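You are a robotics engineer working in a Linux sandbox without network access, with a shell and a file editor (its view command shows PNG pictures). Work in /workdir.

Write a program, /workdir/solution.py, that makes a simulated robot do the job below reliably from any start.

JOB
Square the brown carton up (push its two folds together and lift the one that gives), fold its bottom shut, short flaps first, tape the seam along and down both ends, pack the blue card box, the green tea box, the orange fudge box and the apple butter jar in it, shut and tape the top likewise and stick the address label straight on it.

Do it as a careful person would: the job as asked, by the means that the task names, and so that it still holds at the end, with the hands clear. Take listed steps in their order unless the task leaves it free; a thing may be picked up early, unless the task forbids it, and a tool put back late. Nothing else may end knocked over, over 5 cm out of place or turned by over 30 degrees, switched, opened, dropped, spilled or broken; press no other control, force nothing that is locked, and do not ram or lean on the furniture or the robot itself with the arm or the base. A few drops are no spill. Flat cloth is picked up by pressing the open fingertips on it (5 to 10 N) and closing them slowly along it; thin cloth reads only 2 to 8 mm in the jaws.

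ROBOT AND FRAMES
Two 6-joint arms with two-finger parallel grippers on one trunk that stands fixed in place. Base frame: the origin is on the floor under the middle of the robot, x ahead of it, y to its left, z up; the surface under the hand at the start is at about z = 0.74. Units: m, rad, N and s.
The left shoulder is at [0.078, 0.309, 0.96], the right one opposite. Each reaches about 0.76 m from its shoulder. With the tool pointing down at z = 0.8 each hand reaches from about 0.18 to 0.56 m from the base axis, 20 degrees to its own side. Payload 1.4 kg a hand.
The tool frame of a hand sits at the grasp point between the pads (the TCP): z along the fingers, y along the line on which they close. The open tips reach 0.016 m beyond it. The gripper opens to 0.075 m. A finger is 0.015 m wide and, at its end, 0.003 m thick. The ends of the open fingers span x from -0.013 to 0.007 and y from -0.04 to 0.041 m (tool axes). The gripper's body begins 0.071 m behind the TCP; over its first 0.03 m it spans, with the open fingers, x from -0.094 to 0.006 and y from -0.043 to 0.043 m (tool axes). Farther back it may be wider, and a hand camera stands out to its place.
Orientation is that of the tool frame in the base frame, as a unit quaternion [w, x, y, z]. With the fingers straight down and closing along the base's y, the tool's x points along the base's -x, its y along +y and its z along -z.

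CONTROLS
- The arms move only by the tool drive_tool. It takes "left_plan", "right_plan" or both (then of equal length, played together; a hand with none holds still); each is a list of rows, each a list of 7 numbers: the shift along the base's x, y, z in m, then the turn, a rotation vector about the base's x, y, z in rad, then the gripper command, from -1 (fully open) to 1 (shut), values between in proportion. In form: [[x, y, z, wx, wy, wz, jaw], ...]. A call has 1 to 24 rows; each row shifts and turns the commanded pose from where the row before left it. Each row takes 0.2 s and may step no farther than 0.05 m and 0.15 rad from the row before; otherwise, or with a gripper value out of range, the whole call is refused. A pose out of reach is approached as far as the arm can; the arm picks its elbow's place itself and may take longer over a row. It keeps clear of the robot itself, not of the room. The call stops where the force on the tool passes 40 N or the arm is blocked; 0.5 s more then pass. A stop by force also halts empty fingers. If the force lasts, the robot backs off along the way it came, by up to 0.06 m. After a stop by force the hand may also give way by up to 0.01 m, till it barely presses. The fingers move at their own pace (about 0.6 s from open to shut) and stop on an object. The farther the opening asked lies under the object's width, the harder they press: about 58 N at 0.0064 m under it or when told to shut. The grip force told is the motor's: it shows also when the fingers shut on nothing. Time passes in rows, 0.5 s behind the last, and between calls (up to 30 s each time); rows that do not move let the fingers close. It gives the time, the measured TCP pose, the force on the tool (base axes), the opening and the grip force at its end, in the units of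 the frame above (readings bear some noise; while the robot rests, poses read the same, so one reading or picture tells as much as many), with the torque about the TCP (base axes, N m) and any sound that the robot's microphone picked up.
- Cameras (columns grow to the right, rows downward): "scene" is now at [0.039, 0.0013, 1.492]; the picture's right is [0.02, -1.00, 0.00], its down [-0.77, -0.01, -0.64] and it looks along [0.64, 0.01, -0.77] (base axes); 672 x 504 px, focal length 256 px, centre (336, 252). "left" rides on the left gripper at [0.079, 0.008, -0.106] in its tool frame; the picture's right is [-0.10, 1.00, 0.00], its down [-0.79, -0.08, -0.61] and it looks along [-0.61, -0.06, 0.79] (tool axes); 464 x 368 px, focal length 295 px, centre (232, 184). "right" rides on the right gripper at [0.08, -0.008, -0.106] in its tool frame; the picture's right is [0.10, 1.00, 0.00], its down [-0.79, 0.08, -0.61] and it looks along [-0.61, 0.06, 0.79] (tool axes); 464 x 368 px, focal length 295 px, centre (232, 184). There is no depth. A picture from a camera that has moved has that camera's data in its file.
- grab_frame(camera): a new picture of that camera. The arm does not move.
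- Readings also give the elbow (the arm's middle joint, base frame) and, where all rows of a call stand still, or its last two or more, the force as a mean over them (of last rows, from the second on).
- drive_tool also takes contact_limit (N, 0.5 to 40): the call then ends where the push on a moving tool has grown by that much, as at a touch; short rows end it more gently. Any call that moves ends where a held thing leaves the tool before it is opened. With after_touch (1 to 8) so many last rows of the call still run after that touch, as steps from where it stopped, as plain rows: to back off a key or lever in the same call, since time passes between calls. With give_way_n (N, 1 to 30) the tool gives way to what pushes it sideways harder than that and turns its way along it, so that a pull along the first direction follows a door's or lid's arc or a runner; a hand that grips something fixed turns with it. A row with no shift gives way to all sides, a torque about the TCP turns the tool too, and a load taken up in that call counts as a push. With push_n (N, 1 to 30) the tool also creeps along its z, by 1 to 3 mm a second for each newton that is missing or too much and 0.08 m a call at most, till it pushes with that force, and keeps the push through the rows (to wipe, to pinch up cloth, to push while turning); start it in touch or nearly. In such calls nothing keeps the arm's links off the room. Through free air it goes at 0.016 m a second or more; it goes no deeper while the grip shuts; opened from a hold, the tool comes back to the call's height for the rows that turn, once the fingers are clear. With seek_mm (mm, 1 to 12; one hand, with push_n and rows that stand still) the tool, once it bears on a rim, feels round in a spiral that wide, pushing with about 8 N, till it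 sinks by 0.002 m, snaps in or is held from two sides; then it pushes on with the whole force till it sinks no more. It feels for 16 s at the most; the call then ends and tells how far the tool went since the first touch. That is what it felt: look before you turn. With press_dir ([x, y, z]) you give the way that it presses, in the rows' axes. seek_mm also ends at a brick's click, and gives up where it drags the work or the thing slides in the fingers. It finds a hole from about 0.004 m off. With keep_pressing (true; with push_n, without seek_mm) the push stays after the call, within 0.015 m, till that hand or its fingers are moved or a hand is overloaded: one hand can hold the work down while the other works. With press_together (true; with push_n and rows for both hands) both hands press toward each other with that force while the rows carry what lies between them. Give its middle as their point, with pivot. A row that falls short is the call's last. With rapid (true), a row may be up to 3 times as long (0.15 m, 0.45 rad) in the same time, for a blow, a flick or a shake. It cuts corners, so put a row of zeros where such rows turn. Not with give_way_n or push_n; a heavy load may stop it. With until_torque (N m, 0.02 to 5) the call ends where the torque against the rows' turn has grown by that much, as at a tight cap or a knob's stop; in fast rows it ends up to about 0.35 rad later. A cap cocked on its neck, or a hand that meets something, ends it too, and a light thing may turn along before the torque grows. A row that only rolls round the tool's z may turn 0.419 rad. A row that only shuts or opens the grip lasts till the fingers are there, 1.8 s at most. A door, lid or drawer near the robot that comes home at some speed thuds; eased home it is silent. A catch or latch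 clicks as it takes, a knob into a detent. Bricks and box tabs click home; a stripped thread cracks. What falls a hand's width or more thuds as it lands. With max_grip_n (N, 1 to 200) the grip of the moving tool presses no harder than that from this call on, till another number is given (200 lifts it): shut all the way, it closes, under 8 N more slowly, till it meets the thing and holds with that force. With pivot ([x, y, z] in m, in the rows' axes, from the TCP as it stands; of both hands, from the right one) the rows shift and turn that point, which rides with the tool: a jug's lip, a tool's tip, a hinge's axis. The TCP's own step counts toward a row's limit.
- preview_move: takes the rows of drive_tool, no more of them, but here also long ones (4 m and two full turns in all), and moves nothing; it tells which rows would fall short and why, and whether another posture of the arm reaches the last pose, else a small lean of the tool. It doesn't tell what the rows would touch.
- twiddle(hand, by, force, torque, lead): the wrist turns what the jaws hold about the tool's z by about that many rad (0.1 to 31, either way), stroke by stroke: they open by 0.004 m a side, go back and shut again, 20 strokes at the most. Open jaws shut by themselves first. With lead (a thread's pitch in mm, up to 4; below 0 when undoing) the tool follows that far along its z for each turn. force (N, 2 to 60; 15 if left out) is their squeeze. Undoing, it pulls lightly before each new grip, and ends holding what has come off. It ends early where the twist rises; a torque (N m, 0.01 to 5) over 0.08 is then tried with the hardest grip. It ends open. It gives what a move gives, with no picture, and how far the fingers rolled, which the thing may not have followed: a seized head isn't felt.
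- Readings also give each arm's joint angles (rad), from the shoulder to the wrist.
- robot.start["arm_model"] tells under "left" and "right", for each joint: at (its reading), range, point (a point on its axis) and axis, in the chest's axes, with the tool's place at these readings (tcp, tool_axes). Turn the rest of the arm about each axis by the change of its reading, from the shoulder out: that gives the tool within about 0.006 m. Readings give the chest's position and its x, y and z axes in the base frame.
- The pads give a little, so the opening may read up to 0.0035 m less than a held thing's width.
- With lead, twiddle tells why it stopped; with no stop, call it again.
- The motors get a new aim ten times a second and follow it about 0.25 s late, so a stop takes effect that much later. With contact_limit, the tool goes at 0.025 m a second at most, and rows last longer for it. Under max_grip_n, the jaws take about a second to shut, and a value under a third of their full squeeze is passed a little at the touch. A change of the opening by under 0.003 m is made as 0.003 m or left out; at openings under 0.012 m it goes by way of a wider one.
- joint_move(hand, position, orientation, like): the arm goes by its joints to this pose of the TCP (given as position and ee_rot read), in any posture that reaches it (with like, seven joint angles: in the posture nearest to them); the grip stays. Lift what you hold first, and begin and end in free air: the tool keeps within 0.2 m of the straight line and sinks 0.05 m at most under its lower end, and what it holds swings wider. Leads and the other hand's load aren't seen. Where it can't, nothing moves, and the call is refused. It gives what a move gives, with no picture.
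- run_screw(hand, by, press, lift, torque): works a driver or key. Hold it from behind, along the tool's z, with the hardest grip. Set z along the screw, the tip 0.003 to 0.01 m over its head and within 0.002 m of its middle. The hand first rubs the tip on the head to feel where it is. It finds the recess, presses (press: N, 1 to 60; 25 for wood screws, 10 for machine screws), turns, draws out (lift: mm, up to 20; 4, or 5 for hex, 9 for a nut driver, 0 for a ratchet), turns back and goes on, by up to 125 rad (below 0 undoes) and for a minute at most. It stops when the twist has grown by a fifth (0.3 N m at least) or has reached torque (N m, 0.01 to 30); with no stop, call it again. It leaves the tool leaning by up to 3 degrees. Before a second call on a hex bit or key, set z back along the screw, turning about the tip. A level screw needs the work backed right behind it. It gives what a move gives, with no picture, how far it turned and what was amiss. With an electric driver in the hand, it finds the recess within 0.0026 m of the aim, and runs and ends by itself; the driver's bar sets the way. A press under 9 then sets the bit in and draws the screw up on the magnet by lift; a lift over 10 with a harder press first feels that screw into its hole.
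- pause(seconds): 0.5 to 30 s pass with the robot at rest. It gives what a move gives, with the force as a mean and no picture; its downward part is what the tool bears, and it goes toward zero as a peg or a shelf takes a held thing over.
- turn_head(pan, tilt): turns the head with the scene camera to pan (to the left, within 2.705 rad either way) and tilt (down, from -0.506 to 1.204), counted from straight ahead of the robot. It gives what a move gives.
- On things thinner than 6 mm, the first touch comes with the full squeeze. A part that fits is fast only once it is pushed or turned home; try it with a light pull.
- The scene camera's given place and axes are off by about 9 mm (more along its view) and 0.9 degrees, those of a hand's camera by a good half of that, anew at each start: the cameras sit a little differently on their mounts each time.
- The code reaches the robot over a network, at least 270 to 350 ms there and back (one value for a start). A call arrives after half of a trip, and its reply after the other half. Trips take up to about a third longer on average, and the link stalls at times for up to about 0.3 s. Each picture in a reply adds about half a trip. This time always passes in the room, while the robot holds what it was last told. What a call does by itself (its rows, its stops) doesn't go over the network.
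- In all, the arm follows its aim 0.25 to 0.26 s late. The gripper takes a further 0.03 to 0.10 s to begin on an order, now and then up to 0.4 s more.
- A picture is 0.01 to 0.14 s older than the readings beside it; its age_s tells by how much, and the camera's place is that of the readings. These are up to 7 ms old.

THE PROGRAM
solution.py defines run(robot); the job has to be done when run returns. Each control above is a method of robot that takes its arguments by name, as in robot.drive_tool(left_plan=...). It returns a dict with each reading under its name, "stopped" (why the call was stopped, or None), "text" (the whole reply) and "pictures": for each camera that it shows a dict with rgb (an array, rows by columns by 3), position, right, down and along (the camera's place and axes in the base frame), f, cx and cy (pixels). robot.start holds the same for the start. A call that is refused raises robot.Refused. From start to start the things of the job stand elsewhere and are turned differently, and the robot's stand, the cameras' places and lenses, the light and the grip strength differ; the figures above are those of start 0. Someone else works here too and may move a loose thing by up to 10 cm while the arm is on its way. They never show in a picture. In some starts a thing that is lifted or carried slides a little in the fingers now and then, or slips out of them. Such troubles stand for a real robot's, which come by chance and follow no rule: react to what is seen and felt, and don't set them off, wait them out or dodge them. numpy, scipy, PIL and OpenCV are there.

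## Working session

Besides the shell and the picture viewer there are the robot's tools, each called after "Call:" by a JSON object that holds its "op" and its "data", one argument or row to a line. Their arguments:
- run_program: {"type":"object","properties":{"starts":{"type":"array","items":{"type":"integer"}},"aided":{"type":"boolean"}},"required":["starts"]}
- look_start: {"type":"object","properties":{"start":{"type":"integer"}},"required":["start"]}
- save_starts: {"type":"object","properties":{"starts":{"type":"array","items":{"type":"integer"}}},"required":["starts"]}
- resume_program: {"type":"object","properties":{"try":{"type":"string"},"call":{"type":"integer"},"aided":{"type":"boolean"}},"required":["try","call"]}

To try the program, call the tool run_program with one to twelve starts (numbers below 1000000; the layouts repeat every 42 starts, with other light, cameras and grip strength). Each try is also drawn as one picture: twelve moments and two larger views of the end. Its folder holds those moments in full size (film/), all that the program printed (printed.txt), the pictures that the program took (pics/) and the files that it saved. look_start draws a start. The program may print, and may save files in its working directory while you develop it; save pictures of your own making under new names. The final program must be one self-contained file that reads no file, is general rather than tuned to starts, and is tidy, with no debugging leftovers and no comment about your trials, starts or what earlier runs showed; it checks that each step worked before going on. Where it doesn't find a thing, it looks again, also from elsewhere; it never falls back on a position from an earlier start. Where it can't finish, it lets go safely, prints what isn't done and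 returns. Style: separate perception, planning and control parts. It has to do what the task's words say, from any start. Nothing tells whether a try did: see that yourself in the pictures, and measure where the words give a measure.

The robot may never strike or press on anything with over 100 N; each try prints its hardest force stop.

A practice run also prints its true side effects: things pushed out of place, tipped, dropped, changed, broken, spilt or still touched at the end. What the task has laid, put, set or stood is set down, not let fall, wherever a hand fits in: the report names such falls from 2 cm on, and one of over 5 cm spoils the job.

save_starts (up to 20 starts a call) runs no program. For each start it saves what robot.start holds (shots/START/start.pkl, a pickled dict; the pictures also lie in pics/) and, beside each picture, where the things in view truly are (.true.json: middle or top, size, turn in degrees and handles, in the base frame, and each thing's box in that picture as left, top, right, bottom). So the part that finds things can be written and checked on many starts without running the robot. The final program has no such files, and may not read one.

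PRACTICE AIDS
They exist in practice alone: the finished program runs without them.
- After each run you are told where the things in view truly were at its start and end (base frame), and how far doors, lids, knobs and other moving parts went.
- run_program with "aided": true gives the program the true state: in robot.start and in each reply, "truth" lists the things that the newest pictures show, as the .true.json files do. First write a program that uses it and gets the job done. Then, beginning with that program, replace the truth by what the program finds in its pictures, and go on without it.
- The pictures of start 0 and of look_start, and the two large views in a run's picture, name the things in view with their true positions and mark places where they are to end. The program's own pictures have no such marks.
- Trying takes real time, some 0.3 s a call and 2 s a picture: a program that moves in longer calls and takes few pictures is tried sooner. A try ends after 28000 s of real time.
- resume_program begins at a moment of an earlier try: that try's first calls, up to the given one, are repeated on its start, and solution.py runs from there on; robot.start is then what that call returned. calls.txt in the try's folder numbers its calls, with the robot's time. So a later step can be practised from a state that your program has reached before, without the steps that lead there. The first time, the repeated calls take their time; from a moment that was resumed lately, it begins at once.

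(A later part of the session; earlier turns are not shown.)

```bash
cd /workdir && cat src/60_scripts.py
```

```text
# ======================================================================================
# Planning: the moves of each step
# ======================================================================================

UNKNOWN_ROOM = Room([BASE.box((0.1, -1, 0), (1.2, 1, 0.83)), BASE.box((0.56, -0.6, 0), (1.2, 0.1, 1.02))], [])


def posture(arm, joints):
    return Path(arm, *arm.chain(joints)[:2], spot=NIL)


def showing_postures(arm, view, room):
    """Postures in which the shut fingers' tip is seen, clear of the arm, against a plain ground."""
    random = np.random.default_rng(0)
    tips = random.uniform((0.24, -0.2, 0.86), (0.52, 0.42, 1.0), (12000, 3)) * (1, arm.side, 1) + (0, -0.1, 0)
    turns = Rotation.random(len(tips), random).as_matrix()
    joints, margin = arm.solve(tips - turns @ TIP, turns)
    fine = (margin > 0.15) & (turns[:, 2, 2] < 0) & view.plain()[view.pixels(tips)]
    joints, rays = joints[fine], (view.origin - tips[fine]) / length(view.origin - tips[fine])[:, None]
    centres, radii = arm.balls(joints)
    apart = length(np.cross(centres - tips[fine, None], rays[:, None])) - radii
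    return joints[(apart[:, FINGER_BALLS:].min(1) > 0.022) & (room.clearance(arm, joints) > 0.04)]


def tilted(lean, left=0.0, roll=0.0):
    """Tool axes: straight down, rolled, then tilted to point to the left and away from the robot."""
    return Ry(-lean) @ Rx(left) @ Rz(roll) @ DOWN


def downward(force):
    return vectors(0, 0, -np.asarray(force))


def plan_drag(flat, target, room):
    """Slide the flat carton under the open fingertips."""
    spin, lean = choices(range(-90, 91, 30), (-10, 0, 10))
    frames = flat.toward(target, V(0, 0, 0, 0.25, 0.5, 0.75, 1, 1, 1))
    heights = V(0.06, 0.016, 0.008, 0.008, 0.008, 0.008, 0.008, 0.016, 0.06)
    path = Path(RIGHT, vectors(-0.01, -0.08, heights), Rz(spin) @ tilted(lean), OPEN,
                downward(10 * (heights < 0.01))).within(frames)
    points = frames.place(flat.frame.local(flat.points())[:, None])
    space = room.space(points).min(0)
    if space.min() < min(space[0], space[-1], 0.01) - 0.002:
        raise Setback('there is no room to slide the carton')
    return choose((lean / 15) ** 2 + (spin / 150) ** 2, (room, path)) + Plan(moved=[points])


def plan_squaring(flat, room, most=144):
    """The left fingertip pins the ledge of the lower flap; the right one pushes the far fold up."""
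    lead = -Carton.WALL / 2 - Carton.FLAP
    lean, left, y = choices((25, 21), (-10, -25, -40), (-0.02, 0.015))
    turn = tilted(lean, left, -90)

    def pin(ahead, heights, pushes=NIL):
        return room, Path(LEFT, vectors(lead + np.array(ahead), y, heights), turn, 0, pushes).within(flat.frame)
    plan = choose((25 - lean) / 5 + (left + 10) ** 2 / 900 + 30 * (y + 0.02),
                  pin(-0.015, V(0.06, 0.006, 0), downward([0, 0, 8])),
                  pin([-0.012, -0.008, 0.012], 0.006),
                  pin([0.012], 0.003, V(1, 0, -10)),
                  pin([0.012, -0.01, -0.01], V(0.007, 0.03, 0.07)))

    lean, roll = choices((0, -8, 8, 16), (0, -25, 25))
    shared = room.beside(plan.paths[2])

    def fold(shear, clear=0.0, force=0.0):
        over = ramp(shear, 100, 130)
        y = -0.11 - 0.16 * cosd(shear) - 0.0035 * sind(shear) + over * 0.015 * cosd(shear) - 0.002 * (1 - over)
        z = 0.0035 + 0.16 * sind(shear) - 0.0035 * cosd(shear) - over * 0.015 * sind(shear) - 0.012 * (1 - over)
        points = vectors(lead + 0.02 + 0.06 * over, y - clear, np.maximum(z, 0) + np.maximum(clear - 0.015, 0) * 3)
        return shared, Path(RIGHT, points, tilted(lean, 22, roll), 0, vectors(0, force, 0)).within(flat.frame)
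    start = flat.shear if flat.shear > 12 else 0.0
    arc = np.r_[start + V(2, 5, 8, 12, 16), np.arange(start + 22, most, 8), most]
    plan += choose((lean / 10) ** 2 + (roll / 25) ** 2,
                   fold(start, V(0.035, 0.015, 0.011, -0.004), V(0, 0, 0, 6 if start == 0 else 0)),
                   fold(arc, 0, np.interp(arc, (0, 20, 60), (6, 5, 1.5))),
                   fold(np.r_[np.linspace(most, 75, 7), 75], V(0, 0, 0, 0, 0, 0, 0, 0.025)))
    return plan + sweep(room, np.vstack([replace(flat, shear=shear).points() for shear in (2, 60, 100, most)]))


def plan_raising(arm, tube, target, room):
    """Hook the upper lead flap of the lying carton, pinch it and stand the carton on its tail."""
    tail = Carton.WALL / 2 + (2 * Carton.CARD if tube.tail_shut else Carton.FLAP)
    high = Carton.WIDE + Carton.CARD
    askew, first, last, along = choices((0, 25, 45), (30, 40), (75, 65), (0, 0.04))
    hinge = vectors(-tail - Carton.WALL / 2, arm.side * along, high - Carton.CARD / 2)
    turn = Rz(-arm.side * askew) @ tilted(90, 0, -90 * arm.side)

    def tipped(angles, shares, lift=0.0):
        """Frames on the edge on which the carton stands."""
        frames = tube.toward(target, shares)
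        return frames.child(vectors(tail * (1 - shares) - high / 2 * shares, 0, lift), Ry(angles))

    def phase(angles, shares, lift=0.0, over=0.0, back=0.0, gap=OPEN):
        """The hand tips from its first to its last pitch; beyond that the flap bends."""
        edge = tipped(angles, shares, lift).place(hinge) + tipped(np.minimum(angles, last), shares).along(-Carton.FLAP, 0, 0)
        points = vectors(0.012, 0, over) - np.asarray(back)[..., None] * turn[..., 2]
        return room, Path(arm, points, turn, gap, spot=NIL).within(Frame(edge, tipped(np.clip(angles, first, last), shares).axes))
    parts = np.linspace(0, 1, 7)
    plan = choose((askew / 45) ** 2 + (first - 30) / 25 + (75 - last) / 25 + 12 * along,
                  phase(0, 0, over=V(0.02, 0.025), back=V(0.06, 0)),
                  phase(first * parts, 0, over=0.036),
                  phase(first, 0, over=0.036 * (1 - parts), gap=OPEN * (1 - parts)),
                  phase(first + (last - first) * parts, parts, 0.004 + 0.006 * (parts > 0), gap=0),
                  phase(last + (90 - last) * parts, 1, 0.004 - 0.01 * parts, gap=0),
                  phase(90, 1, over=0.012, back=V(0, 0.045)))
    shares = V(0, 0, 0.3, 0.6, 1, 1)
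    body = tube.frame.child(V(tail, 0, 0)).local(tube.points())
    return plan + sweep(room, tipped(V(15, 35, 45, 55, 70, 90), shares).place(body[:, None]))


def plan_ends(frames, room, rise=0.05):
    """Clamp the carton's end walls between the edges of the outer pads and take it through frames."""
    plan = Plan()
    first, last = (Frame(frames.origin[i], frames.axes[i]) for i in (0, -1))
    for arm in ARMS:
        inward, lean = choices((35, 28, 42), range(-10, 61, 10))

        def phase(frame, out, up=0.0, force=0.0):
            return room, Path(arm, vectors(0, arm.side * (Carton.LONG / 2 + 0.0018 + out), up),
                              tilted(lean, -arm.side * inward), OPEN, vectors(0, -arm.side * force, 0.13 * force),
                              (0, arm.side * OPEN / 2, 0.014)).within(frame)
        plan += choose((inward - 35) ** 2 / 100 + (lean / 70) ** 2,
                       phase(first, V(0.03, 0.015, 0, 0), V(rise, 0, 0, 0), V(0, 0, 0, 5)),
                       phase(frames, 0, 0, 5),
                       phase(last, V(0, 0.015, 0.03), V(0, 0, rise)))
        room = room.beside(plan.paths[1])
    return plan


def plan_tumble(carton, tube, room):
    """Lift the carton by its upper near corners, so that it swings over, and lay it on its far wall."""
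    angles = np.arange(0, 91, 7.5)
    shares = ramp(angles, 5, 45)
    half = (Carton.WIDE + Carton.CARD) / 2
    lift = np.interp(angles, (0, 15, 40, 50, 85, 90), (0, 0.01, 0.01, -0.003, -0.003, 0))
    pivots = carton.toward(tube, shares).child(
        vectors(half * (1 - shares) - (Carton.WALL / 2 + Carton.FLAP) * shares, 0, lift))
    tipped = pivots.child(NIL, Ry(angles))
    grips = Frame(tipped.at(0.022 - 2 * half, 0, carton.rim.origin[2] - TABLE_Z - 0.02), pivots.axes)
    body = carton.frame.child(V(half, 0, 0)).local(carton.points())
    return plan_ends(grips, room) + sweep(room, tipped.place(body[:, None]))


def plan_shift(carton, target, room):
    """Slide the shut carton along the table."""
    frames = carton.toward(target, np.linspace(0, 1, 5))
    return (plan_ends(frames.child(V(0, 0, carton.rim.origin[2] - TABLE_Z - 0.025)), room)
            + sweep(room, frames.place(carton.frame.local(carton.points())[:, None])))


def flap_keys(outward, angles, lever, along, clear=0.005, force=1.0):
    """Points, in the rim's frame, and pushes of a fingertip behind the flap on the given side."""
    short = outward[1] != 0
    hinge = outward * (Carton.LONG if short else Carton.WIDE) / 2 - short * 0.004 * UP
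    angles, lever, along, clear, force = (np.asarray(value, float)[..., None]
                                          for value in (angles, lever, along, clear, force))
    blade, back = cosd(angles) * UP - sind(angles) * outward, cosd(angles) * outward + sind(angles) * UP
    moment = (0.12 + 0.1 * np.radians(angles)) * (1 if short else 1.3) * ramp(angles, -6, 8)
    return hinge + along * np.abs(np.cross(outward, UP)) + lever * blade + clear * back, -force * moment / lever * back


NEAR, FAR, TO_LEFT, TO_RIGHT = V(-1, 0, 0), V(1, 0, 0), V(0, 1, 0), V(0, -1, 0)


def plan_wedging(carton, room):
    """Break the left flap's crease by bearing on its edge; between two level pushes a tube folds flat."""
    boxes = carton.boxes()
    room = room.touching(*boxes[:4], boxes[4], boxes[6])
    askew, roll = choices((0, -12, 12), (0, -10, 10))

    def phase(angle, force=0.0, rise=0.0):
        tilt = np.interp(angle, (10, 50, 72), (92, 80, 75))
        points = flap_keys(TO_LEFT, angle, Carton.FLAP, -0.012, 0)[0] + vectors(0, 0, 0.004 + rise)
        points = points + 0.022 * vectors(0, -sind(tilt + 15), -cosd(tilt + 15))
        return room, Path(LEFT, points, Rz(askew) @ tilted(0, -tilt, roll), 0,
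                          force * vectors(0, -0.25 * ramp(angle, 50, 0), -1) * (0.5 + angle[:, None] / 100)
                          ).within(carton.rim)
    return choose((askew / 15) ** 2 + (roll / 12) ** 2, phase(V(0, 0), rise=V(0.04, 0.01)),
                  phase(np.arange(0, 73, 9), 5.5), phase(V(60, 50, 35, 25), rise=V(0, 0, 0.005, 0.03)))


def plan_short_flaps(carton, room):
    """Fold both short flaps; the left hand holds its one down, the right bends its one well over."""
    rim, boxes = carton.rim, replace(carton, near=0, far=0).boxes()
    room = room.touching(*boxes[:4], boxes[4], boxes[6])
    askew, roll = choices((0, -12, 12), (0, -15, 15))

    def left(angle, clear=0.005, force=1.0, extra=NIL, shift=NIL):
        points, pushes = flap_keys(TO_LEFT, angle, 0.053, 0.022, clear, force * ramp(angle, carton.left - 6, 1.6 * carton.left))
        turn = Rz(askew) @ tilted(0, -np.interp(angle, (0, 90), (58, 68)), roll)
        return room, Path(LEFT, points + shift, turn, 0, pushes + extra).within(rim)
    angles = np.linspace(carton.left - 6, 90, 11)
    plan = choose((askew / 15) ** 2 + (roll / 15) ** 2,
                  left(angles[[0, 0]], V(0.04, 0.015), 0, shift=np.outer((0.04, 0), UP)),
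                  left(angles),
                  left(V(94), force=0, extra=downward(17)),
                  left(V(90, 90, 90), V(0.008, 0.02, 0.04), 0, shift=np.outer((0, 0.02, 0.08), TO_LEFT)))

    angles = np.linspace(-6, 90, 11)
    lean, inward, upright, roll = choices((15, 30, 45), (45, 32, 20), (8, 18), (90, 70, 50))
    shared = room.beside(plan.paths[2])

    def right(angle, clear=0.005, force=1.0, shift=NIL):
        share = np.interp(angle, (0, 90, 140), (0, 0.6, 1))
        points, pushes = flap_keys(TO_RIGHT, angle, 0.055, share * (upright - 8) / 500, clear, force)
        turn = tilted(lean + (upright - lean) * share, inward + (12 - inward) * ramp(angle, 30, 140), roll)
        return shared, Path(RIGHT, points + shift, turn, 0, pushes).within(rim)
    return plan + choose((lean / 60) ** 2 + ((45 - inward) / 25) ** 2 + ((90 - roll) / 50) ** 2,
                         right(V(-6, -6), V(0.03, 0.015), shift=np.outer((0.04, 0), UP)),
                         right(angles),
                         right(V(100, 110, 120, 130, 140, 148)),
                         right(V(140, 120, 100, 80, 70), V(0.005, 0.005, 0.005, 0.005, 0.03), 0))


HOLD_GAP = 0.054


def plan_long_flaps(carton, room, *beside):
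    """The right hand folds the near flap; the left folds the far one and then holds both."""
    rim, boxes = carton.rim, replace(carton, far=0).boxes()
    angles = np.r_[-6, np.arange(0, 91, 10)]
    lean, left_by, roll = choices((35, 25, 45), (0, 20, 35), (0, 60, 90, -90))
    shared = room.touching(*boxes[:4], boxes[6]).beside(*beside)

    def right(angle, clear=0.005, force=1.0, extra=NIL, shift=NIL):
        points, pushes = flap_keys(NEAR, angle, 0.06, -0.01 * ramp(angle, 30, 90), clear, force)
        return shared, Path(RIGHT, points + shift, tilted(lean, left_by, roll), 0, pushes + extra).within(rim)
    plan = choose(((lean - 35) / 20) ** 2 + ((left_by - 20) / 40) ** 2,
                  right(V(-6, -6), V(0.025, 0.015), shift=np.outer((0.06, 0), UP)),
                  right(angles),
                  right(V(90), 0.004, 0, downward(15)),
                  right(V(90, 90), V(0.01, 0.06), 0))

    askew, left_by = choices((0, -15, 15, -30), (-48, -40, -56))
    shared = room.touching(*boxes[:4]).beside(plan.paths[2])

    def left(angle, clear=0.003, force=1.0, extra=NIL, shift=NIL):
        points, pushes = flap_keys(FAR, angle, 0.055, 0.06, clear, force)
        return shared, Path(LEFT, points + shift, Rz(askew) @ tilted(0, left_by, -90), HOLD_GAP,
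                            pushes + extra, (0, HOLD_GAP / 2, 0.016)).within(rim)
    plan += choose((askew / 20) ** 2 + ((left_by + 48) / 12) ** 2,
                   left(V(-6, -6), 0.015, shift=np.outer((0.06, 0), UP)),
                   left(angles),
                   left(V(90), 0.002, 0, downward(17)))
    hold = plan.paths[-1]
    plan.paths[-1] = replace(hold, points=hold.tcp() + hold.turns @ TIP, spot=TIP)
    return plan


GUN_GRASP = Frame(V(-0.197, 0.0325, Gun.MIDDLE - 0.004), tilted(8, 0, 180))
GUN_GAP = 0.062


def in_hand(thing, grasp):
    """Points of a thing in the frame of the tool that has it by the given grasp."""
    return grasp.local(thing.frame.local(thing.points(0.06)))


def grasping(arm, frame, grasp, gap, *rises):
    """The tool at a grasp of the thing with the given frame, raised by each of the heights."""
    return Path(arm, grasp.origin, grasp.axes, gap, spot=NIL).within(frame).shifted(np.outer(rises, UP))


def plan_gun_lift(gun, room):
    """Take the gun by its handle, as it is held for taping."""
    grasp = Frame(GUN_GRASP.origin[None, None], GUN_GRASP.axes)
    held = in_hand(gun, GUN_GRASP)
    return choose([0], (room.touching(*gun.boxes()[1:]), grasping(RIGHT, gun.frame, grasp, GUN_GAP, 0.09, 0)),
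                  (room, replace(grasping(RIGHT, gun.frame, grasp, 0, 0.02, 0.1), held=held)))


def plan_gun_slide(gun, target, room):
    """Slide the gun along the table by its handle."""
    roll, lean = choices((0, 180), (10, 22))
    grasp = Frame(GUN_GRASP.origin + vectors(-0.03 * (roll == 0), 0, 0), tilted(lean, 0, roll))
    frames = gun.toward(target, np.linspace(0, 1, 5))
    return (choose(0 * roll, (room.touching(*gun.boxes()[1:]), grasping(RIGHT, gun.frame, grasp, GUN_GAP, 0.09, 0)),
                   (room, grasping(RIGHT, frames, grasp, 0, 0.002)),
                   (room, grasping(RIGHT, target.frame, grasp, GUN_GAP, 0, 0.09)))
            + sweep(room, frames.place(gun.frame.local(gun.points())[:, None])))


def plan_taping(carton, grasp, room):
    """Roll the tape up the right wall, along the seam and down the left wall, where it is cut."""
    rim, top = carton.rim, replace(carton, near=90, right=90, far=90, left=90).boxes()[:8]
    wall = Carton.LONG / 2 + 0.015
    upright = np.array([(0, 0, -1), (0, -1, 0), (-1, 0, 0)], float)
    held = in_hand(Gun(0, 0, 0), grasp)
    room = room.touching(*top)
    last, = choices((55, 60))

    def phase(*keys):
        y, z, share, sideways, down = np.array(keys, float).T
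        turn = Rx((last - 92) * share + 2) @ upright @ grasp.axes
        return room, Path(RIGHT, vectors(0, y, z), turn, 0, vectors(0, sideways, -down),
                          grasp.local(Gun.MIDDLE * UP), held).within(rim)
    plan = choose((last - 55) / 10,
                  phase((-wall - 0.04, 0.03, 0, 0, 0), (-wall - 0.03, -0.05, 0, 0, 0), (-wall - 0.003, -0.055, 0, 0, 0)),
                  phase((-wall, -0.055, 0, 4.5, 0), (-wall, 0, 0, 4.5, 0)),
                  phase((-wall, 0.012, 0, 2.5, 0), (-wall, 0.02, 0, 2.5, 0), (-0.11, 0.02, 0, 0, 0),
                        (-0.11, 0.014, 0, 0, 5)),
                  phase((-0.03, 0.014, 0.05, 0, 5)),
                  phase((0.1, 0.014, 1, 0, 5)),
                  phase((0.118, 0.012, 1, 0, 3), (wall + 0.008, 0.008, 1, 0, 0), (wall + 0.008, -0.008, 1, 0, 0),
                        (wall, -0.008, 1, -4.5, 0)),
                  phase((wall, -0.055, 1, -4.5, 0)),
                  phase((wall + 0.012, -0.02, 1, 0, 0), (wall + 0.012, 0.05, 0.7, 0, 0), (-0.12, 0.06, 0, 0, 0)))

    toward, tilt, roll, y = choices((45, 30, 60, 75), (45, 60), range(0, 360, 45), (0.05, 0.02))
    press = Path(LEFT, vectors(0.06, y, V(0.035, 0.008, 0.002)), Rz(toward) @ tilted(-tilt, 0, roll), 0,
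                 downward([0, 0, 20])).within(rim)
    gun = plan.paths[3] + plan.paths[4] + plan.paths[6]
    return plan + choose(10 * (0.05 - y) + (tilt - 45) / 50, (room.beside(gun.divided([4, 3]), plan.paths[7]), press))


def good_grasp(good, spin, lean, left=0.0):
    depth = min(good.size[2] - 0.004, 0.022) - 0.03 * np.abs(sind(left)) * (good.size[2] < 0.03)
    turn = Rz(spin) @ tilted(lean, left)
    return Frame(vectors(0, 0, good.size[2] - depth) - turn @ TIP, turn)


def with_held(plan, good):
    """The plan of taking a good and carrying it, with the good in the hand on its middle paths."""
    take = plan.paths[0]
    held = Frame(take.tcp()[-1], take.turns[-1]).local(good.points(0.03))
    plan.paths[1:-1] = [replace(path, held=held) for path in plan.paths[1:-1]]
    return plan


def plan_move(arm, good, target, room):
    """Take a good across its width and set it down elsewhere. Jaws that come askew turn it square."""
    leans = (0, 15, 30, 45, -15, -30, -45)
    spin, lean, askew, left = (choices(range(0, 360, 30), leans, [0], [0]) if good.round
                               else choices((0, 180), leans, (0, -18, 18), (0, -8, 8)))
    meeting, grasp = good_grasp(good, spin + askew, lean, left), good_grasp(good, spin, lean, left)
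    gap = min(OPEN, good.size[1] + 0.024)
    plan = choose((lean / 30) ** 2 + (askew / 12) ** 2 + (left / 6) ** 2,
                  (room, grasping(arm, good.frame, meeting, gap, 0.07, 0)),
                  (room, grasping(arm, good.frame, meeting, 0, 0.07)),
                  (room, grasping(arm, target.frame, grasp, 0, 0.07, 0)),
                  (room, grasping(arm, target.frame, grasp, gap, 0, 0.07)))
    return with_held(plan, good) + sweep(room, target.points())


# Where each good goes: its side of the seam, its inner face's distance from it, and what it lies on.
STOWAGE = {'blue card box': (1, 0.007, None), 'green tea box': (-1, 0.012, None),
           'apple butter jar': (1, 0.012, 'blue card box'), 'orange fudge box': (-1, 0.014, 'green tea box')}
PACKING_LEAN = -12


def stowed(good, carton, along=0.02, tilt=0.0, inward=0.0):
    """The good's frame at its place in the carton, tilted about its inner lower edge."""
    side, inner, under = STOWAGE[good.name]
    floor = 2 * Carton.CARD + sum(below.size[2] for below in GOODS if below.name == under)
    edge = carton.frame.child(vectors(side * (inner - inward), along, floor), Ry(-side * tilt))
    return edge.child(V(side * good.size[1] / 2, 0, 0), Rz(-90))


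def plan_stowing(good, carton, room):
    """The right hand, which fits the carton only lengthwise, sets in a good that it holds."""
    tilt, along = choices((14, 10, 18), (0.022, 0.015))
    depth = carton.rim.origin[2] + Carton.FLAP + 0.022 - stowed(good, carton).origin[2]
    side = STOWAGE[good.name][0]
    place = stowed(good, carton, along, tilt * V(0, 0.6, 1, 1) + side * V(14, 0, 0, 0), V(0.036, 0.016, 0, 0))
    way_in = grasping(RIGHT, place, good_grasp(good, 0, PACKING_LEAN), 0, depth, 0.06, 0.02, 0)
    room = room.touching(*carton.boxes())
    return choose(((tilt - 14) / 8) ** 2 + (0.022 - along) * 30, (room, way_in),
                  (room, replace(way_in[:, ::-1], gaps=good.size[1] + 0.013)))


def plan_packing(good, carton, room):
    """Take a good from the table and stow it."""
    spin, = choices(range(0, 360, 30) if good.round else (0, 180))
    grasp, outside = good_grasp(good, spin, PACKING_LEAN), room.holding(*carton.boxes())
    plan = choose(0 * spin, (outside, grasping(RIGHT, good.frame, grasp, min(OPEN, good.size[1] + 0.024), 0.07, 0)),
                  (outside, grasping(RIGHT, good.frame, grasp, 0, 0.07)))
    return with_held(plan + plan_stowing(good, carton, room), good)


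def plan_labelling(feeder, carton, room):
    """The left hand draws the label off and lays it along one half of the top; the right rubs it down."""
    rim, top = carton.rim.child(V(0, 0, Carton.CARD / 2)), carton.boxes()
    askew, roll, half = choices((0, 15, -15, 30, -30, 45), (-90, 90), (-1, 1))
    hold = vectors(-LABEL[0] / 2 + 0.016, 0.018 * sind(askew) * 2, 0)

    def at_feeder(gap, back, up):
        turn = Rz(-askew) @ tilted(78, 0, roll)
        points = hold + vectors(-np.array(back) * cosd(askew), np.array(back) * sind(askew), up)
        return room.holding(*top).touching(feeder.boxes()[0]), Path(LEFT, points, turn, gap).within(feeder.label())

    def at_carton(gap, back, up):
        label = rim.child(vectors(0.038 * half, 0.008, 0), Rz(-90))
        points = hold + vectors(-np.array(back) * cosd(askew), np.array(back) * sind(askew), up)
        return (room.holding(feeder.boxes()[0]).touching(*top),
                Path(LEFT, points, Rz(-askew) @ tilted(68, 0, roll), gap).within(label))
    plan = choose((askew / 15) ** 2 + (roll > 0) / 2,
                  at_feeder(0.026, (0.05, 0.036, 0), (0.03, 0, 0)),
                  at_feeder(0, (0.01, 0.03, 0.05, 0.05), (0.003, 0.013, 0.043, 0.11)),
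                  at_carton(0, (-0.014, -0.014, -0.008, -0.003, 0), (0.11, 0.068, 0.04, 0.02, 0.007)),
                  at_carton(0.009, (0, 0.03, 0.06), (0.011, 0.014, 0.06)))

    middle = np.sign(rim.local(plan.paths[2].points[-1])[0]) * 0.038
    lean, roll = choices((30, 40, -30), (0, 45, 90, -45, -90))

    def rub(across, along, up, force):
        return Path(RIGHT, vectors(middle + np.array(across), along, up), tilted(lean, 15, roll), 0,
                    downward(force)).within(rim)
    room = room.holding(feeder.boxes()[0]).touching(*top)
    return plan + choose((lean / 60) ** 2, (room.beside(plan.paths[2][-1:]), rub(0, -0.025, (0.04, 0.006, 0), (0, 0, 8))),
                         (room, rub((0, 0.02, 0.02, -0.02, -0.02), (0.058, 0.058, -0.042, -0.042, 0.058), 0, 7)),
                         (room, rub(-0.02, 0.058, (0.005, 0.05), 0)))
```

```bash
cd /workdir && cat src/70_control.py src/75_eye.py
```

```text
# ======================================================================================
# Control
# ======================================================================================

class Driver:
    """Moves the arms along paths. A push is made by aiming beyond the place with the soft joints."""

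    def __init__(self, robot):
        self.robot = robot
        self.reading = dict(robot.start)
        self.heard = []
        self.aim, self.key, self.bias, self.give = {}, {}, {}, {}
        self.load = dict.fromkeys(ARMS)         # weight and its centre in the tool frame
        for arm in ARMS:
            self.restart(arm, self.gap(arm))

    def joints(self, arm):
        return np.array(self.reading[f'{arm.name}_joint angles'])[[0, 1, 3, 4, 5, 6]]

    def pose(self, arm):
        return Frame(*arm.chain(self.joints(arm))[:2])

    def read_pose(self, arm):
        """The pose as the robot reckons it, in which its rows count."""
        w, x, y, z = self.reading[f'{arm.name}_ee_rot']
        return Frame(V(*self.reading[f'{arm.name}_position']), Rotation.from_quat([x, y, z, w]).as_matrix())

    def gap(self, arm):
        return self.reading[f'{arm.name}_finger_gap']

    def where(self, arm, spot=TIP):
        return self.pose(arm).place(spot)

    def here(self, arm):
        """The hand's measured pose as a path of one key."""
        key, pose = self.key[arm], self.pose(arm)
        return replace(key, points=pose.place(key.spot), turns=pose.axes, pushes=NIL)

    def error(self, arm):
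        """From where the hand's spot is to where it should be."""
        key = self.key[arm]
        return key.points[0] - self.where(arm, key.spot)

    def restart(self, arm, gap, held=None):
        pose = self.pose(arm)
        self.aim[arm] = self.read_pose(arm)
        self.key[arm] = Path(arm, pose.place(TIP), pose.axes, gap, held=held)
        self.bias[arm] = self.give[arm] = NIL

    def call(self, name, **arguments):
        try:
            reply = getattr(self.robot, name)(**arguments)
        except self.robot.Refused as refusal:
            raise Setback(f'{name} was refused: {refusal}') from None
        self.reading.update(reply)
        if reply.get('heard'):
            self.heard.append(reply['heard'])
        return reply

    def pause(self, seconds):
        self.call('pause', seconds=seconds)

    def command(self, paths, **options):
        """Send the keys of the paths, which are close together, as rows."""
        courses = {}
        for path in paths:
            arm = path.arm
            joints = replace(path, pushes=path.pushes + self.bias[arm]).aims()[0]
            if self.load[arm]:
                weight, centre = self.load[arm]
                joints = joints + weight * arm.jacobian(path.joints()[0], centre)[..., 2] / Arm.STIFFNESS
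            tcp, turns = arm.ideal(joints.clip(Arm.LOW + (0.02, 0.02, 0.4, 0.02, 0.1, 0.02), Arm.HIGH - 0.02))[:2]
            courses[arm] = (Path(arm, self.aim[arm].origin, self.aim[arm].axes, path.gaps[0], spot=NIL)
                            + Path(arm, tcp, turns, path.gaps, spot=NIL))
        counts = np.max([course.steps(0.048) for course in courses.values()], 0)
        courses = {arm: course[:1] + course.divided(counts) for arm, course in courses.items()}
        for first in range(0, counts.sum(), 24):
            plans = {}
            for arm, course in courses.items():
                part = course[first:first + 25]
                plans[f'{arm.name}_plan'] = np.c_[np.diff(part.points, axis=0),
                                                  turn_between(part.turns[:-1], part.turns[1:]),
                                                  np.clip(1 - 2 * part.gaps[1:] / OPEN, -1, 1)].tolist()
            reply = self.call('drive_tool', **plans, **options)
            for arm, course in courses.items():
                last = min(first + 24, len(course) - 1)
                self.aim[arm] = Frame(course.points[last], course.turns[last])
            if reply['stopped'] or 'out of reach' in reply['text']:
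                for path in paths:
                    self.restart(path.arm, self.key[path.arm].gaps[0], path.held)
                raise Setback(reply['stopped'] or 'an arm fell short')
        for path in paths:
            self.key[path.arm] = path[-1:].shifted(-self.give[path.arm])

    def follow(self, *paths, step=0.02, every=200, steer=(), press=(), guard=None):
        """Go along the paths together, looking at the readings after every so many rows.

        Arms in steer are brought back to their paths. Arms in press are steered across their push
        and go along it as far as it takes to keep it up. A lag over guard ends the move.
        """
        courses = [self.key[path.arm] + path for path in paths]
        if any(course[1:].joints()[1].min() < -0.02 for course in courses):
            raise Setback('the move is out of reach')
        counts = np.max([course.steps(step) for course in courses], 0)
        courses = [course.divided(counts) for course in courses]
        for first in range(0, counts.sum(), every):
            self.command([course[first:first + every].shifted(self.give[course.arm]) for course in courses])
            for path in paths:
                if guard and length(self.error(path.arm)) > guard:
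                    raise Setback(f'the {path.arm.name} hand met something')
                if path.arm in steer or path.arm in press:
                    self.correct(path.arm, path.arm in press)

    def correct(self, arm, pressing=False):
        key, error = self.key[arm], self.error(arm)
        directions = np.eye(3)
        self.give[arm] = NIL
        if pressing and length(key.pushes[0]) > 1:
            normal, *across = np.linalg.svd(key.pushes)[2]
            directions = np.array(across)
            self.give[arm] = -normal * np.clip(error @ normal, -0.025, 0.025)
        jacobian = arm.jacobian(self.joints(arm), key.spot) @ directions.T
        softness = jacobian.T @ (jacobian / Arm.STIFFNESS[:, None])
        bias = self.bias[arm] + 0.6 * np.linalg.solve(softness, directions @ error) @ directions
        self.bias[arm] = bias * min(1, (4 if pressing else 7) / max(length(bias), 1e-9))

    def settle(self, *arms, within=0.0015, tries=5):
        """Work off what friction leaves between free hands and their places."""
        for _ in range(tries):
            off = [arm for arm in arms if length(self.error(arm)) > within]
            if not off:
                break
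            for arm in off:
                self.correct(arm)
            self.command([self.key[arm] for arm in off])

    def relax(self, *arms):
        """Stop pushing and stay where the hands are."""
        for arm in arms:
            self.bias[arm] = self.give[arm] = NIL
            self.key[arm] = replace(self.here(arm), pushes=self.key[arm].pushes)
        self.follow(*[self.here(arm) for arm in arms])

    def grip(self, arm, gap, force=200):
        """Move the fingers alone and tell the opening that they come to."""
        self.key[arm] = replace(self.key[arm], gaps=gap)
        jaw = float(np.clip(1 - 2 * gap / OPEN, -1, 1))
        self.call('drive_tool', **{f'{arm.name}_plan': [[0] * 6 + [jaw]]}, max_grip_n=force)
        return self.gap(arm)

    def back_off(self, arm, distance=0.05):
        """Draw the hand back and up, or as much of that as it can reach."""
        here = replace(self.here(arm), held=None)
        back = -here.turns[0][:, 2]
        ways = [here.shifted(distance * way / length(way)) for way in (back + UP, UP, back + 0.3 * UP, back)]
        self.follow(max(ways, key=lambda way: min(way.joints()[1][0], 0.1)), step=0.015)

    def travel(self, path, room):
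        """Go through free air to the first key of a path."""
        arm, goal = path.arm, replace(path[:1], pushes=NIL)
        room = room.beside(self.here(other(arm)))
        gap = max(goal.gaps[0], self.gap(arm)) if goal.held is None else self.gap(arm)
        postures = [self.joints(arm), *room.route(arm, self.joints(arm), goal.joints()[0][0], gap, goal.held)]
        stride = 0.11 if goal.held is None else 0.07
        joints = np.concatenate([[*np.linspace(a, b, int(np.abs(b - a).max() / stride) + 2)[1:], b]
                                 for a, b in zip(postures, postures[1:])])
        tcp, turns = arm.chain(joints)[:2]
        self.bias[arm] = self.give[arm] = NIL
        self.command([replace(goal, points=tcp + turns @ goal.spot, turns=turns)])
        pose, aim = self.read_pose(arm), self.aim[arm]
        off, skew = pose.origin - aim.origin, turn_between(aim.axes, pose.axes)
        if goal.held is None and length(off) < 0.04:
            share = 0.9 if length(off) > 0.008 or length(skew) > 0.06 else 0.3
            self.aim[arm] = Frame(aim.origin + share * off, turn_of(share * skew) @ aim.axes)


class Eye:
    """Takes the pictures and keeps the scene up to date."""

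    HEAD = ((0, 1.05), (-0.4, 0.95), (0.4, 0.95))

    def __init__(self, driver):
        self.driver = driver
        self.calibration = Calibration()
        self.scene = self.head = None

    def picture(self, camera):
        return self.driver.call('grab_frame', camera=camera)['pictures'][camera]

    def view(self, head=HEAD[0]):
        """A new view by the scene camera, in which the robot and what it holds count as not seen."""
        if head != self.head:
            self.driver.call('turn_head', pan=head[0], tilt=head[1])
            self.head = head
        picture = self.picture('scene')
        self.mount = Camera.of(picture)
        view = View(self.calibration.camera(self.mount), picture['rgb'])
        view.hidden |= view.mask([PLATFORM.corners()], 2)
        for arm in ARMS:
            view.hide(*arm.balls(self.driver.joints(arm), self.driver.gap(arm), self.driver.key[arm].held))
        return view

    def hand_view(self, arm):
        picture = self.picture(arm.name)
        camera, read, true = Camera.of(picture), self.driver.read_pose(arm), self.driver.pose(arm)
        view = View(replace(camera, origin=true.place(read.local(camera.origin)),
                            axes=true.axes @ read.axes.T @ camera.axes), picture['rgb'])
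        centres, radii = arm.balls(self.driver.joints(arm), self.driver.gap(arm))
        view.hide(centres[:len(HAND) - 5], radii[:len(HAND) - 5] - 0.004)
        return view

    def find(self, name, finder, view):
        """What the finder finds in the given view or, failing that, in new ones."""
        for head in (None, *self.HEAD):
            if thing := finder(self.view(head) if head else view):
                return thing
        raise Setback(f'the {name} is not to be seen')

    def calibrate(self):
        """Show each fingertip to the scene camera in the postures that tell most."""
        driver, calibration, empty = self.driver, self.calibration, self.view()
        table = self.find('table', find_table, empty)
        leaflet = self.find('leaflet', lambda view: find_leaflet(view, table), empty)
        room = Room([table.frame.box((0, -0.7, 0), (0.7, 0.7, 0.075)), *leaflet.boxes()], [])
        empty.hidden |= ~empty.mask(table.hulls())
        for arm in ARMS:
            postures, seen = showing_postures(arm, empty, room.beside(driver.here(other(arm)))), 0
            while seen < 8 and len(postures):
                joints = postures[np.linalg.det(calibration.doubt(self.mount, arm, postures)).argmax()]
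                postures = postures[length(postures - joints) > 0.4]
                driver.travel(posture(arm, joints), room)
                view, sighting = self.view(), (self.mount, arm, driver.joints(arm))
                reach = int(3.5 * np.sqrt(calibration.doubt(*sighting).diagonal().max())) + 2
                if (pixel := find_fingertip(view, empty, driver.pose(arm), reach)) is not None:
                    calibration.add(pixel, *sighting)
                    seen += 1
            driver.travel(posture(arm, Arm.PARKED), room)

    def survey(self):
        view = self.view()
        table = self.find('table', find_table, view)
        leaflet = self.find('leaflet', lambda view: find_leaflet(view, table), view)
        scene = self.scene = Scene(table, leaflet, brown_print(view, leaflet))
        scene.feeder = self.thing(Feeder(0, 0, 0), view)
        scene.gun = self.thing(Gun(0, 0, 0), view)
        scene.goods = {good.name: self.thing(good, view) for good in GOODS}
        self.carton([Carton(0.45, -0.15, 0)], view=view)
        return scene

    def thing(self, thing, view=None):
        """Where a good, the feeder or the gun is now."""
        def finder(view):
            covered = view.mask(self.scene.leaflet.hulls())
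            return find_thing(view, thing, lambda place: self.scene.table.inset(place) > 0
                              and not covered[view.pixels(place)])
        return self.find(thing.name, finder, view or self.view())

    def carton(self, shapes, view=None, **free):
        self.scene.carton = self.find('carton', lambda view: find_carton(view, self.scene, shapes, free),
                                      view or self.view())
        return self.scene.carton

    def confirm(self, thing, arm=None):
        """Make sure, with the hands at it, that a thing has not been moved."""
        self.view()
        if arm:
            self.hand_view(arm)
```

```bash
cd /workdir && cat src/80_job.py
```

```text
# ======================================================================================
# The job
# ======================================================================================

class Job:
    """The steps of the job. Each looks, acts and checks, and can be begun again after a setback."""

    TRIES = 3
    GOODS_GRIP, LABEL_GRIP = 12, 20

    def __init__(self, robot):
        self.driver = Driver(robot)
        self.eye = Eye(self.driver)
        self.scene = self.places = self.gun_home = None
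        self.way_back = {}                      # for each hand, the path on which to put down what it holds

    def steps(self):
        return {'find the things': self.survey,
                'make room': self.make_room,
                'bring the carton within reach': self.drag,
                'square the carton': self.square,
                'stand it bottom up': lambda: self.stand(self.places.upturned),
                'fold the bottom shut': self.fold,
                'tape the bottom': self.tape,
                'lay it on its side': self.tumble,
                'stand it upright': lambda: self.stand(self.places.upright),
                **{f'pack the {name}': lambda name=name: self.pack(name) for name in STOWAGE},
                'fold the top shut': self.fold,
                'tape the top': self.tape,
                'stick the label on': self.label,
                'put the tape gun back': lambda: self.slide_gun(self.gun_home)}

    def run(self):
        names = list(self.steps())
        for name, step in self.steps().items():
            if not self.attempt(name, step):
                print('Not done: ' + '; '.join(names[names.index(name):]) + '.')
                return
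        self.park()
        print('The carton is packed, taped and labelled.')

    def attempt(self, name, step):
        for _ in range(self.TRIES):
            try:
                step()
                return True
            except Setback as setback:
                print(f'Trying to {name}: {setback}.')
                self.recover()
        return False

    def recover(self):
        """Put down what the hands hold, let go and get clear."""
        driver = self.driver
        for arm in (RIGHT, LEFT):
            for action in (lambda: driver.relax(arm), lambda: self.put_down(arm), lambda: driver.back_off(arm),
                           lambda: self.park(arm)):
                try:
                    action()
                except Setback as setback:
                    print(f'Getting the {arm.name} hand clear: {setback}.')

    def room(self, *without):
        return self.scene.room(*without) if self.scene else UNKNOWN_ROOM

    def park(self, *arms):
        for arm in arms or (RIGHT, LEFT):
            if np.abs(self.driver.joints(arm) - Arm.PARKED).max() > 0.15:
                self.driver.travel(posture(arm, Arm.PARKED), self.room())

    def go(self, *paths):
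        for path in paths:
            self.driver.travel(path, self.room())

    def look(self, *shapes, **free):
        """Find the carton with the arms out of the way."""
        self.park()
        return self.eye.carton(shapes or [self.scene.carton], **free)

    def survey(self):
        self.park()
        self.eye.calibrate()
        self.scene = self.eye.survey()
        self.places = choose_places(self.scene)

    # ---- Carrying ----

    def pick_up(self, thing, take, lift, width, force):
        """Take a thing that reads so wide in the jaws and lift it."""
        driver, arm = self.driver, take.arm
        self.go(take)
        self.eye.confirm(thing, arm)
        driver.follow(take, step=0.012, every=4, steer=[arm], guard=0.02)
        driver.settle(arm)
        self.way_back[arm] = lift[:1] + replace(take[-1:], gaps=0, held=lift.held), take[::-1]
        if abs(driver.grip(arm, 0, force) - width) > 0.008:
            raise Setback(f'the {thing.name} is not in the jaws')
        driver.relax(arm)
        if isinstance(thing, Gun):
            driver.load[arm] = Gun.WEIGHT, driver.pose(arm).local(thing.frame.place(Gun.CENTRE))
        driver.follow(lift)
        if abs(driver.gap(arm) - width) > 0.008:
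            raise Setback(f'the {thing.name} has slipped')

    def put_down(self, arm, *paths, without=()):
        """Set down what a hand holds, at the end of the given way or else where it was taken."""
        driver = self.driver
        if arm not in self.way_back:
            return
        lower, leave = paths or self.way_back[arm]
        if driver.gap(arm) > 0.01:
            if length(driver.where(arm, NIL) - lower.tcp()[-1]) > 0.03:
                driver.travel(lower, self.room(*without))
            driver.follow(lower.shifted(0.004 * UP), step=0.012, every=4, steer=[arm])
            driver.follow(replace(lower[-1:], pushes=downward(4)), step=0.004)
            driver.load[arm] = None
            driver.relax(arm)
        driver.load[arm] = None
        del self.way_back[arm]
        driver.grip(arm, leave.gaps[0])
        driver.follow(leave[1:].shifted(NIL, held=None), step=0.015)

    def move(self, good, target, plan):
        take, lift, lower, leave = plan
        self.pick_up(good, take, lift, good.size[1], self.GOODS_GRIP)
        self.put_down(take.arm, lower, leave, without=[good])
        self.scene.goods[good.name] = target
        self.park()
        self.scene.goods[good.name] = self.eye.thing(target)

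    def slide_gun(self, target):
        driver, scene = self.driver, self.scene
        self.park()
        gun = scene.gun = self.eye.thing(scene.gun)
        if gun.apart(target) < 0.02 and abs(gun.yaw - target.yaw) < 6:
            return
        take, slide, leave = plan_gun_slide(gun, target, self.room(gun))
        self.go(take)
        self.eye.confirm(gun, RIGHT)
        driver.follow(take, step=0.012, every=4, steer=[RIGHT], guard=0.02)
        driver.settle(RIGHT)
        if abs(driver.grip(RIGHT, 0) - Gun.HANDLE) > 0.008:
            driver.grip(RIGHT, GUN_GAP)
            raise Setback('the tape gun is not in the jaws')
        driver.follow(slide, step=0.012, every=6, steer=[RIGHT])
        driver.relax(RIGHT)
        driver.grip(RIGHT, GUN_GAP)
        driver.follow(leave[1:])
        scene.gun = target
        self.park()
        gun = scene.gun = self.eye.thing(target)
        if gun.apart(target) > 0.03 or abs(gun.yaw - target.yaw) > 12:
            raise Setback('the tape gun is not at its place')

    def make_room(self):
        scene = self.scene
        self.park()
        for name in sorted(scene.goods, key=lambda name: -scene.goods[name].y):
            if self.places.in_the_way(scene.goods[name]):
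                good = scene.goods[name] = self.eye.thing(scene.goods[name])
                self.move(good, *plan_clearing(good, scene, self.places))
        self.gun_home = self.gun_home or scene.gun
        target = plan_gun_parking(scene, self.places)[0]
        if target is not scene.gun:
            self.slide_gun(target)

    # ---- Erecting ----

    def drag(self):
        driver, target = self.driver, self.places.flat
        for _ in range(4):
            flat = self.look()
            if flat.apart(target) < 0.012 and abs(flat.yaw - target.yaw) < 4:
                return
            path, = plan_drag(flat, target, self.room(flat))
            self.go(path)
            self.eye.confirm(flat)
            driver.follow(path[:3], step=0.01)
            driver.follow(path[3:-2], step=0.01, every=5, press=[RIGHT])
            driver.relax(RIGHT)
            driver.follow(path[-2:])
            self.scene.carton = target
        raise Setback('the carton does not slide to its place')

    def square(self):
        driver = self.driver
        flat = self.look(shear=4) if self.scene.carton.shear > 5 else self.look()
        land, nudge, pin, leave, meet, arc, back = plan_squaring(flat, self.room(flat))
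        self.go(land, meet)
        self.eye.confirm(flat)
        driver.follow(land[:2], step=0.01, every=3, steer=[LEFT])
        driver.follow(land[2:], step=0.003)
        table = (driver.where(LEFT)[2] - TABLE_Z + 0.001) * UP
        driver.follow(nudge[:1].shifted(table))
        driver.settle(LEFT, within=0.001)
        driver.follow(nudge[1:].shifted(table), step=0.004, every=1, steer=[LEFT])
        driver.follow(pin.shifted(table - driver.error(LEFT) * (1, 1, 0)), step=0.004)
        print('table %.1f ledge %.1f' % (table[2] * 1000, (driver.where(LEFT)[2] - TABLE_Z - table[2]) * 1000))
        ahead = flat.frame.along(0.008, 0, 0)
        driver.follow(meet[:3].shifted(ahead), step=0.01, every=3, steer=[RIGHT])
        driver.follow(meet[3:].shifted(ahead), step=0.003)
        across = flat.frame.along(0, 1, 0)
        felt = ahead - across * (driver.error(RIGHT) @ across - 0.002)
        print('felt', flat.frame.axes.T @ felt * 1000, 'z', driver.where(RIGHT)[2])
        driver.follow(arc[:6].shifted(felt), step=0.008)
        self.eye.confirm(flat)
        driver.follow(arc[6:].shifted(felt), step=0.012)
        driver.pause(6)
        driver.follow(back.shifted(felt))
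        driver.relax(LEFT)
        driver.follow(leave.shifted(table), step=0.01)
        self.scene.carton = replace(flat, shear=90)
        tube = self.look(*[replace(flat, shear=shear) for shear in (2, 45, 90)], shear=4)
        if not 83 < tube.shear < 98:
            raise Setback('the carton is not square')

    def stand(self, target):
        driver, tube = self.driver, self.look()
        enter, hook, pinch, carry, land, leave = by_either_hand(
            lambda arm: plan_raising(arm, tube, target, self.room(tube)))
        arm = enter.arm
        self.go(enter)
        self.eye.confirm(tube)
        driver.follow(enter, step=0.012, every=3, steer=[arm], guard=0.015)
        driver.follow(hook, step=0.015)
        driver.follow(pinch)
        driver.grip(arm, 0)
        driver.follow(carry, step=0.015, every=6, steer=[arm])
        driver.follow(land, step=0.008, every=5, steer=[arm])
        driver.relax(arm)
        driver.grip(arm, OPEN)
        driver.follow(leave, step=0.015)
        self.scene.carton = replace(target, shear=tube.shear)
        if not self.look(self.scene.carton, tube, shear=2).standing:
            raise Setback('the carton does not stand')

    def clamp(self, plan):
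        """Take the carton by its ends through a plan's moves."""
        driver = self.driver
        clamps, moves, releases = (plan.paths[i::3] for i in range(3))
        self.go(*clamps)
        self.eye.confirm(self.scene.carton)
        driver.follow(*[path[:2] for path in clamps], step=0.015)
        driver.settle(*ARMS)
        driver.follow(*[path[2:] for path in clamps], step=0.006)
        driver.follow(*moves, step=0.008)
        driver.follow(*releases, step=0.01)

    def tumble(self):
        carton, target = self.look(), self.places.lying
        self.clamp(plan_tumble(carton, target, self.room(carton)))
        self.scene.carton = target
        if self.look(target, carton).standing:
            raise Setback('the carton has not gone over')

    # ---- Sealing ----

    def wedge(self):
        driver, carton = self.driver, self.look()
        approach, fold, back = plan_wedging(carton, self.room(carton))
        self.go(approach)
        self.eye.confirm(carton)
        driver.follow(approach, step=0.015)
        driver.settle(LEFT, within=0.002)
        driver.follow(fold, step=0.012, every=3, steer=[LEFT], guard=0.025)
        driver.pause(3)
        driver.follow(back)
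        self.scene.carton = replace(carton, left=28)

    def fold(self):
        """Fold the short flaps, then the long ones; the left hand is left holding them down."""
        if not self.scene.carton.tail_shut and self.scene.carton.left < 20:
            self.wedge()
        driver, scene, carton = self.driver, self.scene, self.look()
        room = self.room(carton)
        left_in, left_fold, left_hold, left_out, right_in, right_fold, bend, right_out = plan_short_flaps(carton, room)
        near_in, near_fold, near_hold, near_out, far_in, far_fold, hold = plan_long_flaps(carton, room, left_hold)
        self.go(left_in, right_in)
        self.eye.confirm(carton)
        driver.follow(left_in, right_in, step=0.015)
        driver.settle(*ARMS, within=0.002)
        driver.follow(left_fold, *[right_fold] * carton.tail_shut, step=0.012, every=3, steer=ARMS, guard=0.025)
        driver.follow(left_hold, step=0.004, guard=0.03)
        if not carton.tail_shut:
            driver.follow(right_fold, step=0.012, every=3, steer=[RIGHT], guard=0.025)
        driver.follow(bend, step=0.012, every=2, steer=[RIGHT])
        driver.pause(5)
        driver.follow(right_out)
        scene.carton = replace(carton, left=90, right=90)
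        self.go(near_in)
        self.eye.confirm(carton)
        driver.follow(near_in, step=0.015)
        driver.follow(near_fold, step=0.012, every=3, steer=[RIGHT])
        driver.follow(near_hold, step=0.004)
        scene.carton = replace(scene.carton, near=90)
        driver.relax(LEFT)
        driver.follow(left_out, step=0.015)
        self.go(far_in)
        self.eye.confirm(carton)
        driver.follow(far_in, step=0.015)
        driver.follow(far_fold, step=0.012, every=3, steer=[LEFT])
        driver.follow(hold, step=0.004)
        scene.carton = replace(scene.carton, far=90)
        driver.relax(RIGHT)
        driver.follow(near_out)

    def tape(self):
        driver, scene = self.driver, self.scene
        self.park(RIGHT)
        view = self.eye.view()
        carton, gun = self.eye.carton([scene.carton], view), self.eye.thing(scene.gun, view)
        scene.gun = gun
        take, lift = plan_gun_lift(gun, self.room(gun))
        approach, wall, corner, first, second, over, down, leave, press = plan_taping(carton, GUN_GRASP, self.room(gun, carton))
        self.pick_up(gun, take, lift, Gun.HANDLE, 200)
        driver.travel(approach, self.room(gun))
        driver.follow(approach, step=0.012, every=3, steer=[RIGHT])
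        self.eye.confirm(carton)
        for path, pressing in ((wall, True), (corner, False), (first, True)):
            driver.follow(path, step=0.007, every=2, **{'press' if pressing else 'steer': [RIGHT]})
        driver.relax(LEFT)
        driver.back_off(LEFT)
        driver.travel(press, self.room(gun))
        driver.follow(press, step=0.008)
        driver.heard.clear()
        for path, pressing in ((second, True), (over, False), (down, True)):
            driver.follow(path, step=0.007, every=2, **{'press' if pressing else 'steer': [RIGHT]})
        driver.relax(RIGHT)
        driver.follow(leave, step=0.015)
        driver.relax(LEFT)
        driver.follow(press[:1].shifted(NIL))
        self.put_down(RIGHT, without=[gun])
        self.look()

    # ---- Packing and labelling ----

    def pack(self, name):
        driver, scene = self.driver, self.scene
        carton = self.look()
        good = scene.goods[name] = self.eye.thing(scene.goods[name])
        try:
            plan = plan_packing(good, carton, self.room(good, carton))
        except Setback:
            self.move(good, *plan_passing(good, scene))
            good = scene.goods[name]
            plan = plan_packing(good, carton, self.room(good, carton))
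        take, lift, way_in, way_out = plan
        self.pick_up(good, take, lift, good.size[1], self.GOODS_GRIP)
        self.put_down(RIGHT, way_in, way_out, without=[good])
        del scene.goods[name]
        self.eye.confirm(carton, RIGHT)

    def label(self):
        driver, scene = self.driver, self.scene
        carton = self.look()
        feeder = scene.feeder = self.eye.thing(scene.feeder)
        take, draw, lay, leave, hold, rub, off = plan_labelling(feeder, carton, self.room(feeder, carton))
        self.go(take)
        self.eye.confirm(feeder, LEFT)
        driver.follow(take[:2])
        driver.settle(LEFT)
        driver.follow(take[2:], step=0.008, every=2, steer=[LEFT])
        driver.grip(LEFT, 0, self.LABEL_GRIP)
        driver.follow(draw, step=0.01)
        self.go(lay)
        self.eye.confirm(carton, LEFT)
        driver.follow(lay, step=0.008, every=2, steer=[LEFT])
        self.go(hold)
        driver.follow(hold, step=0.008)
        driver.grip(LEFT, leave.gaps[0])
        driver.follow(leave, step=0.01)
        driver.follow(rub, step=0.012, every=4, press=[RIGHT])
        driver.relax(RIGHT)
        driver.follow(off)
        self.look()


def run(robot):
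    Job(robot).run()
```

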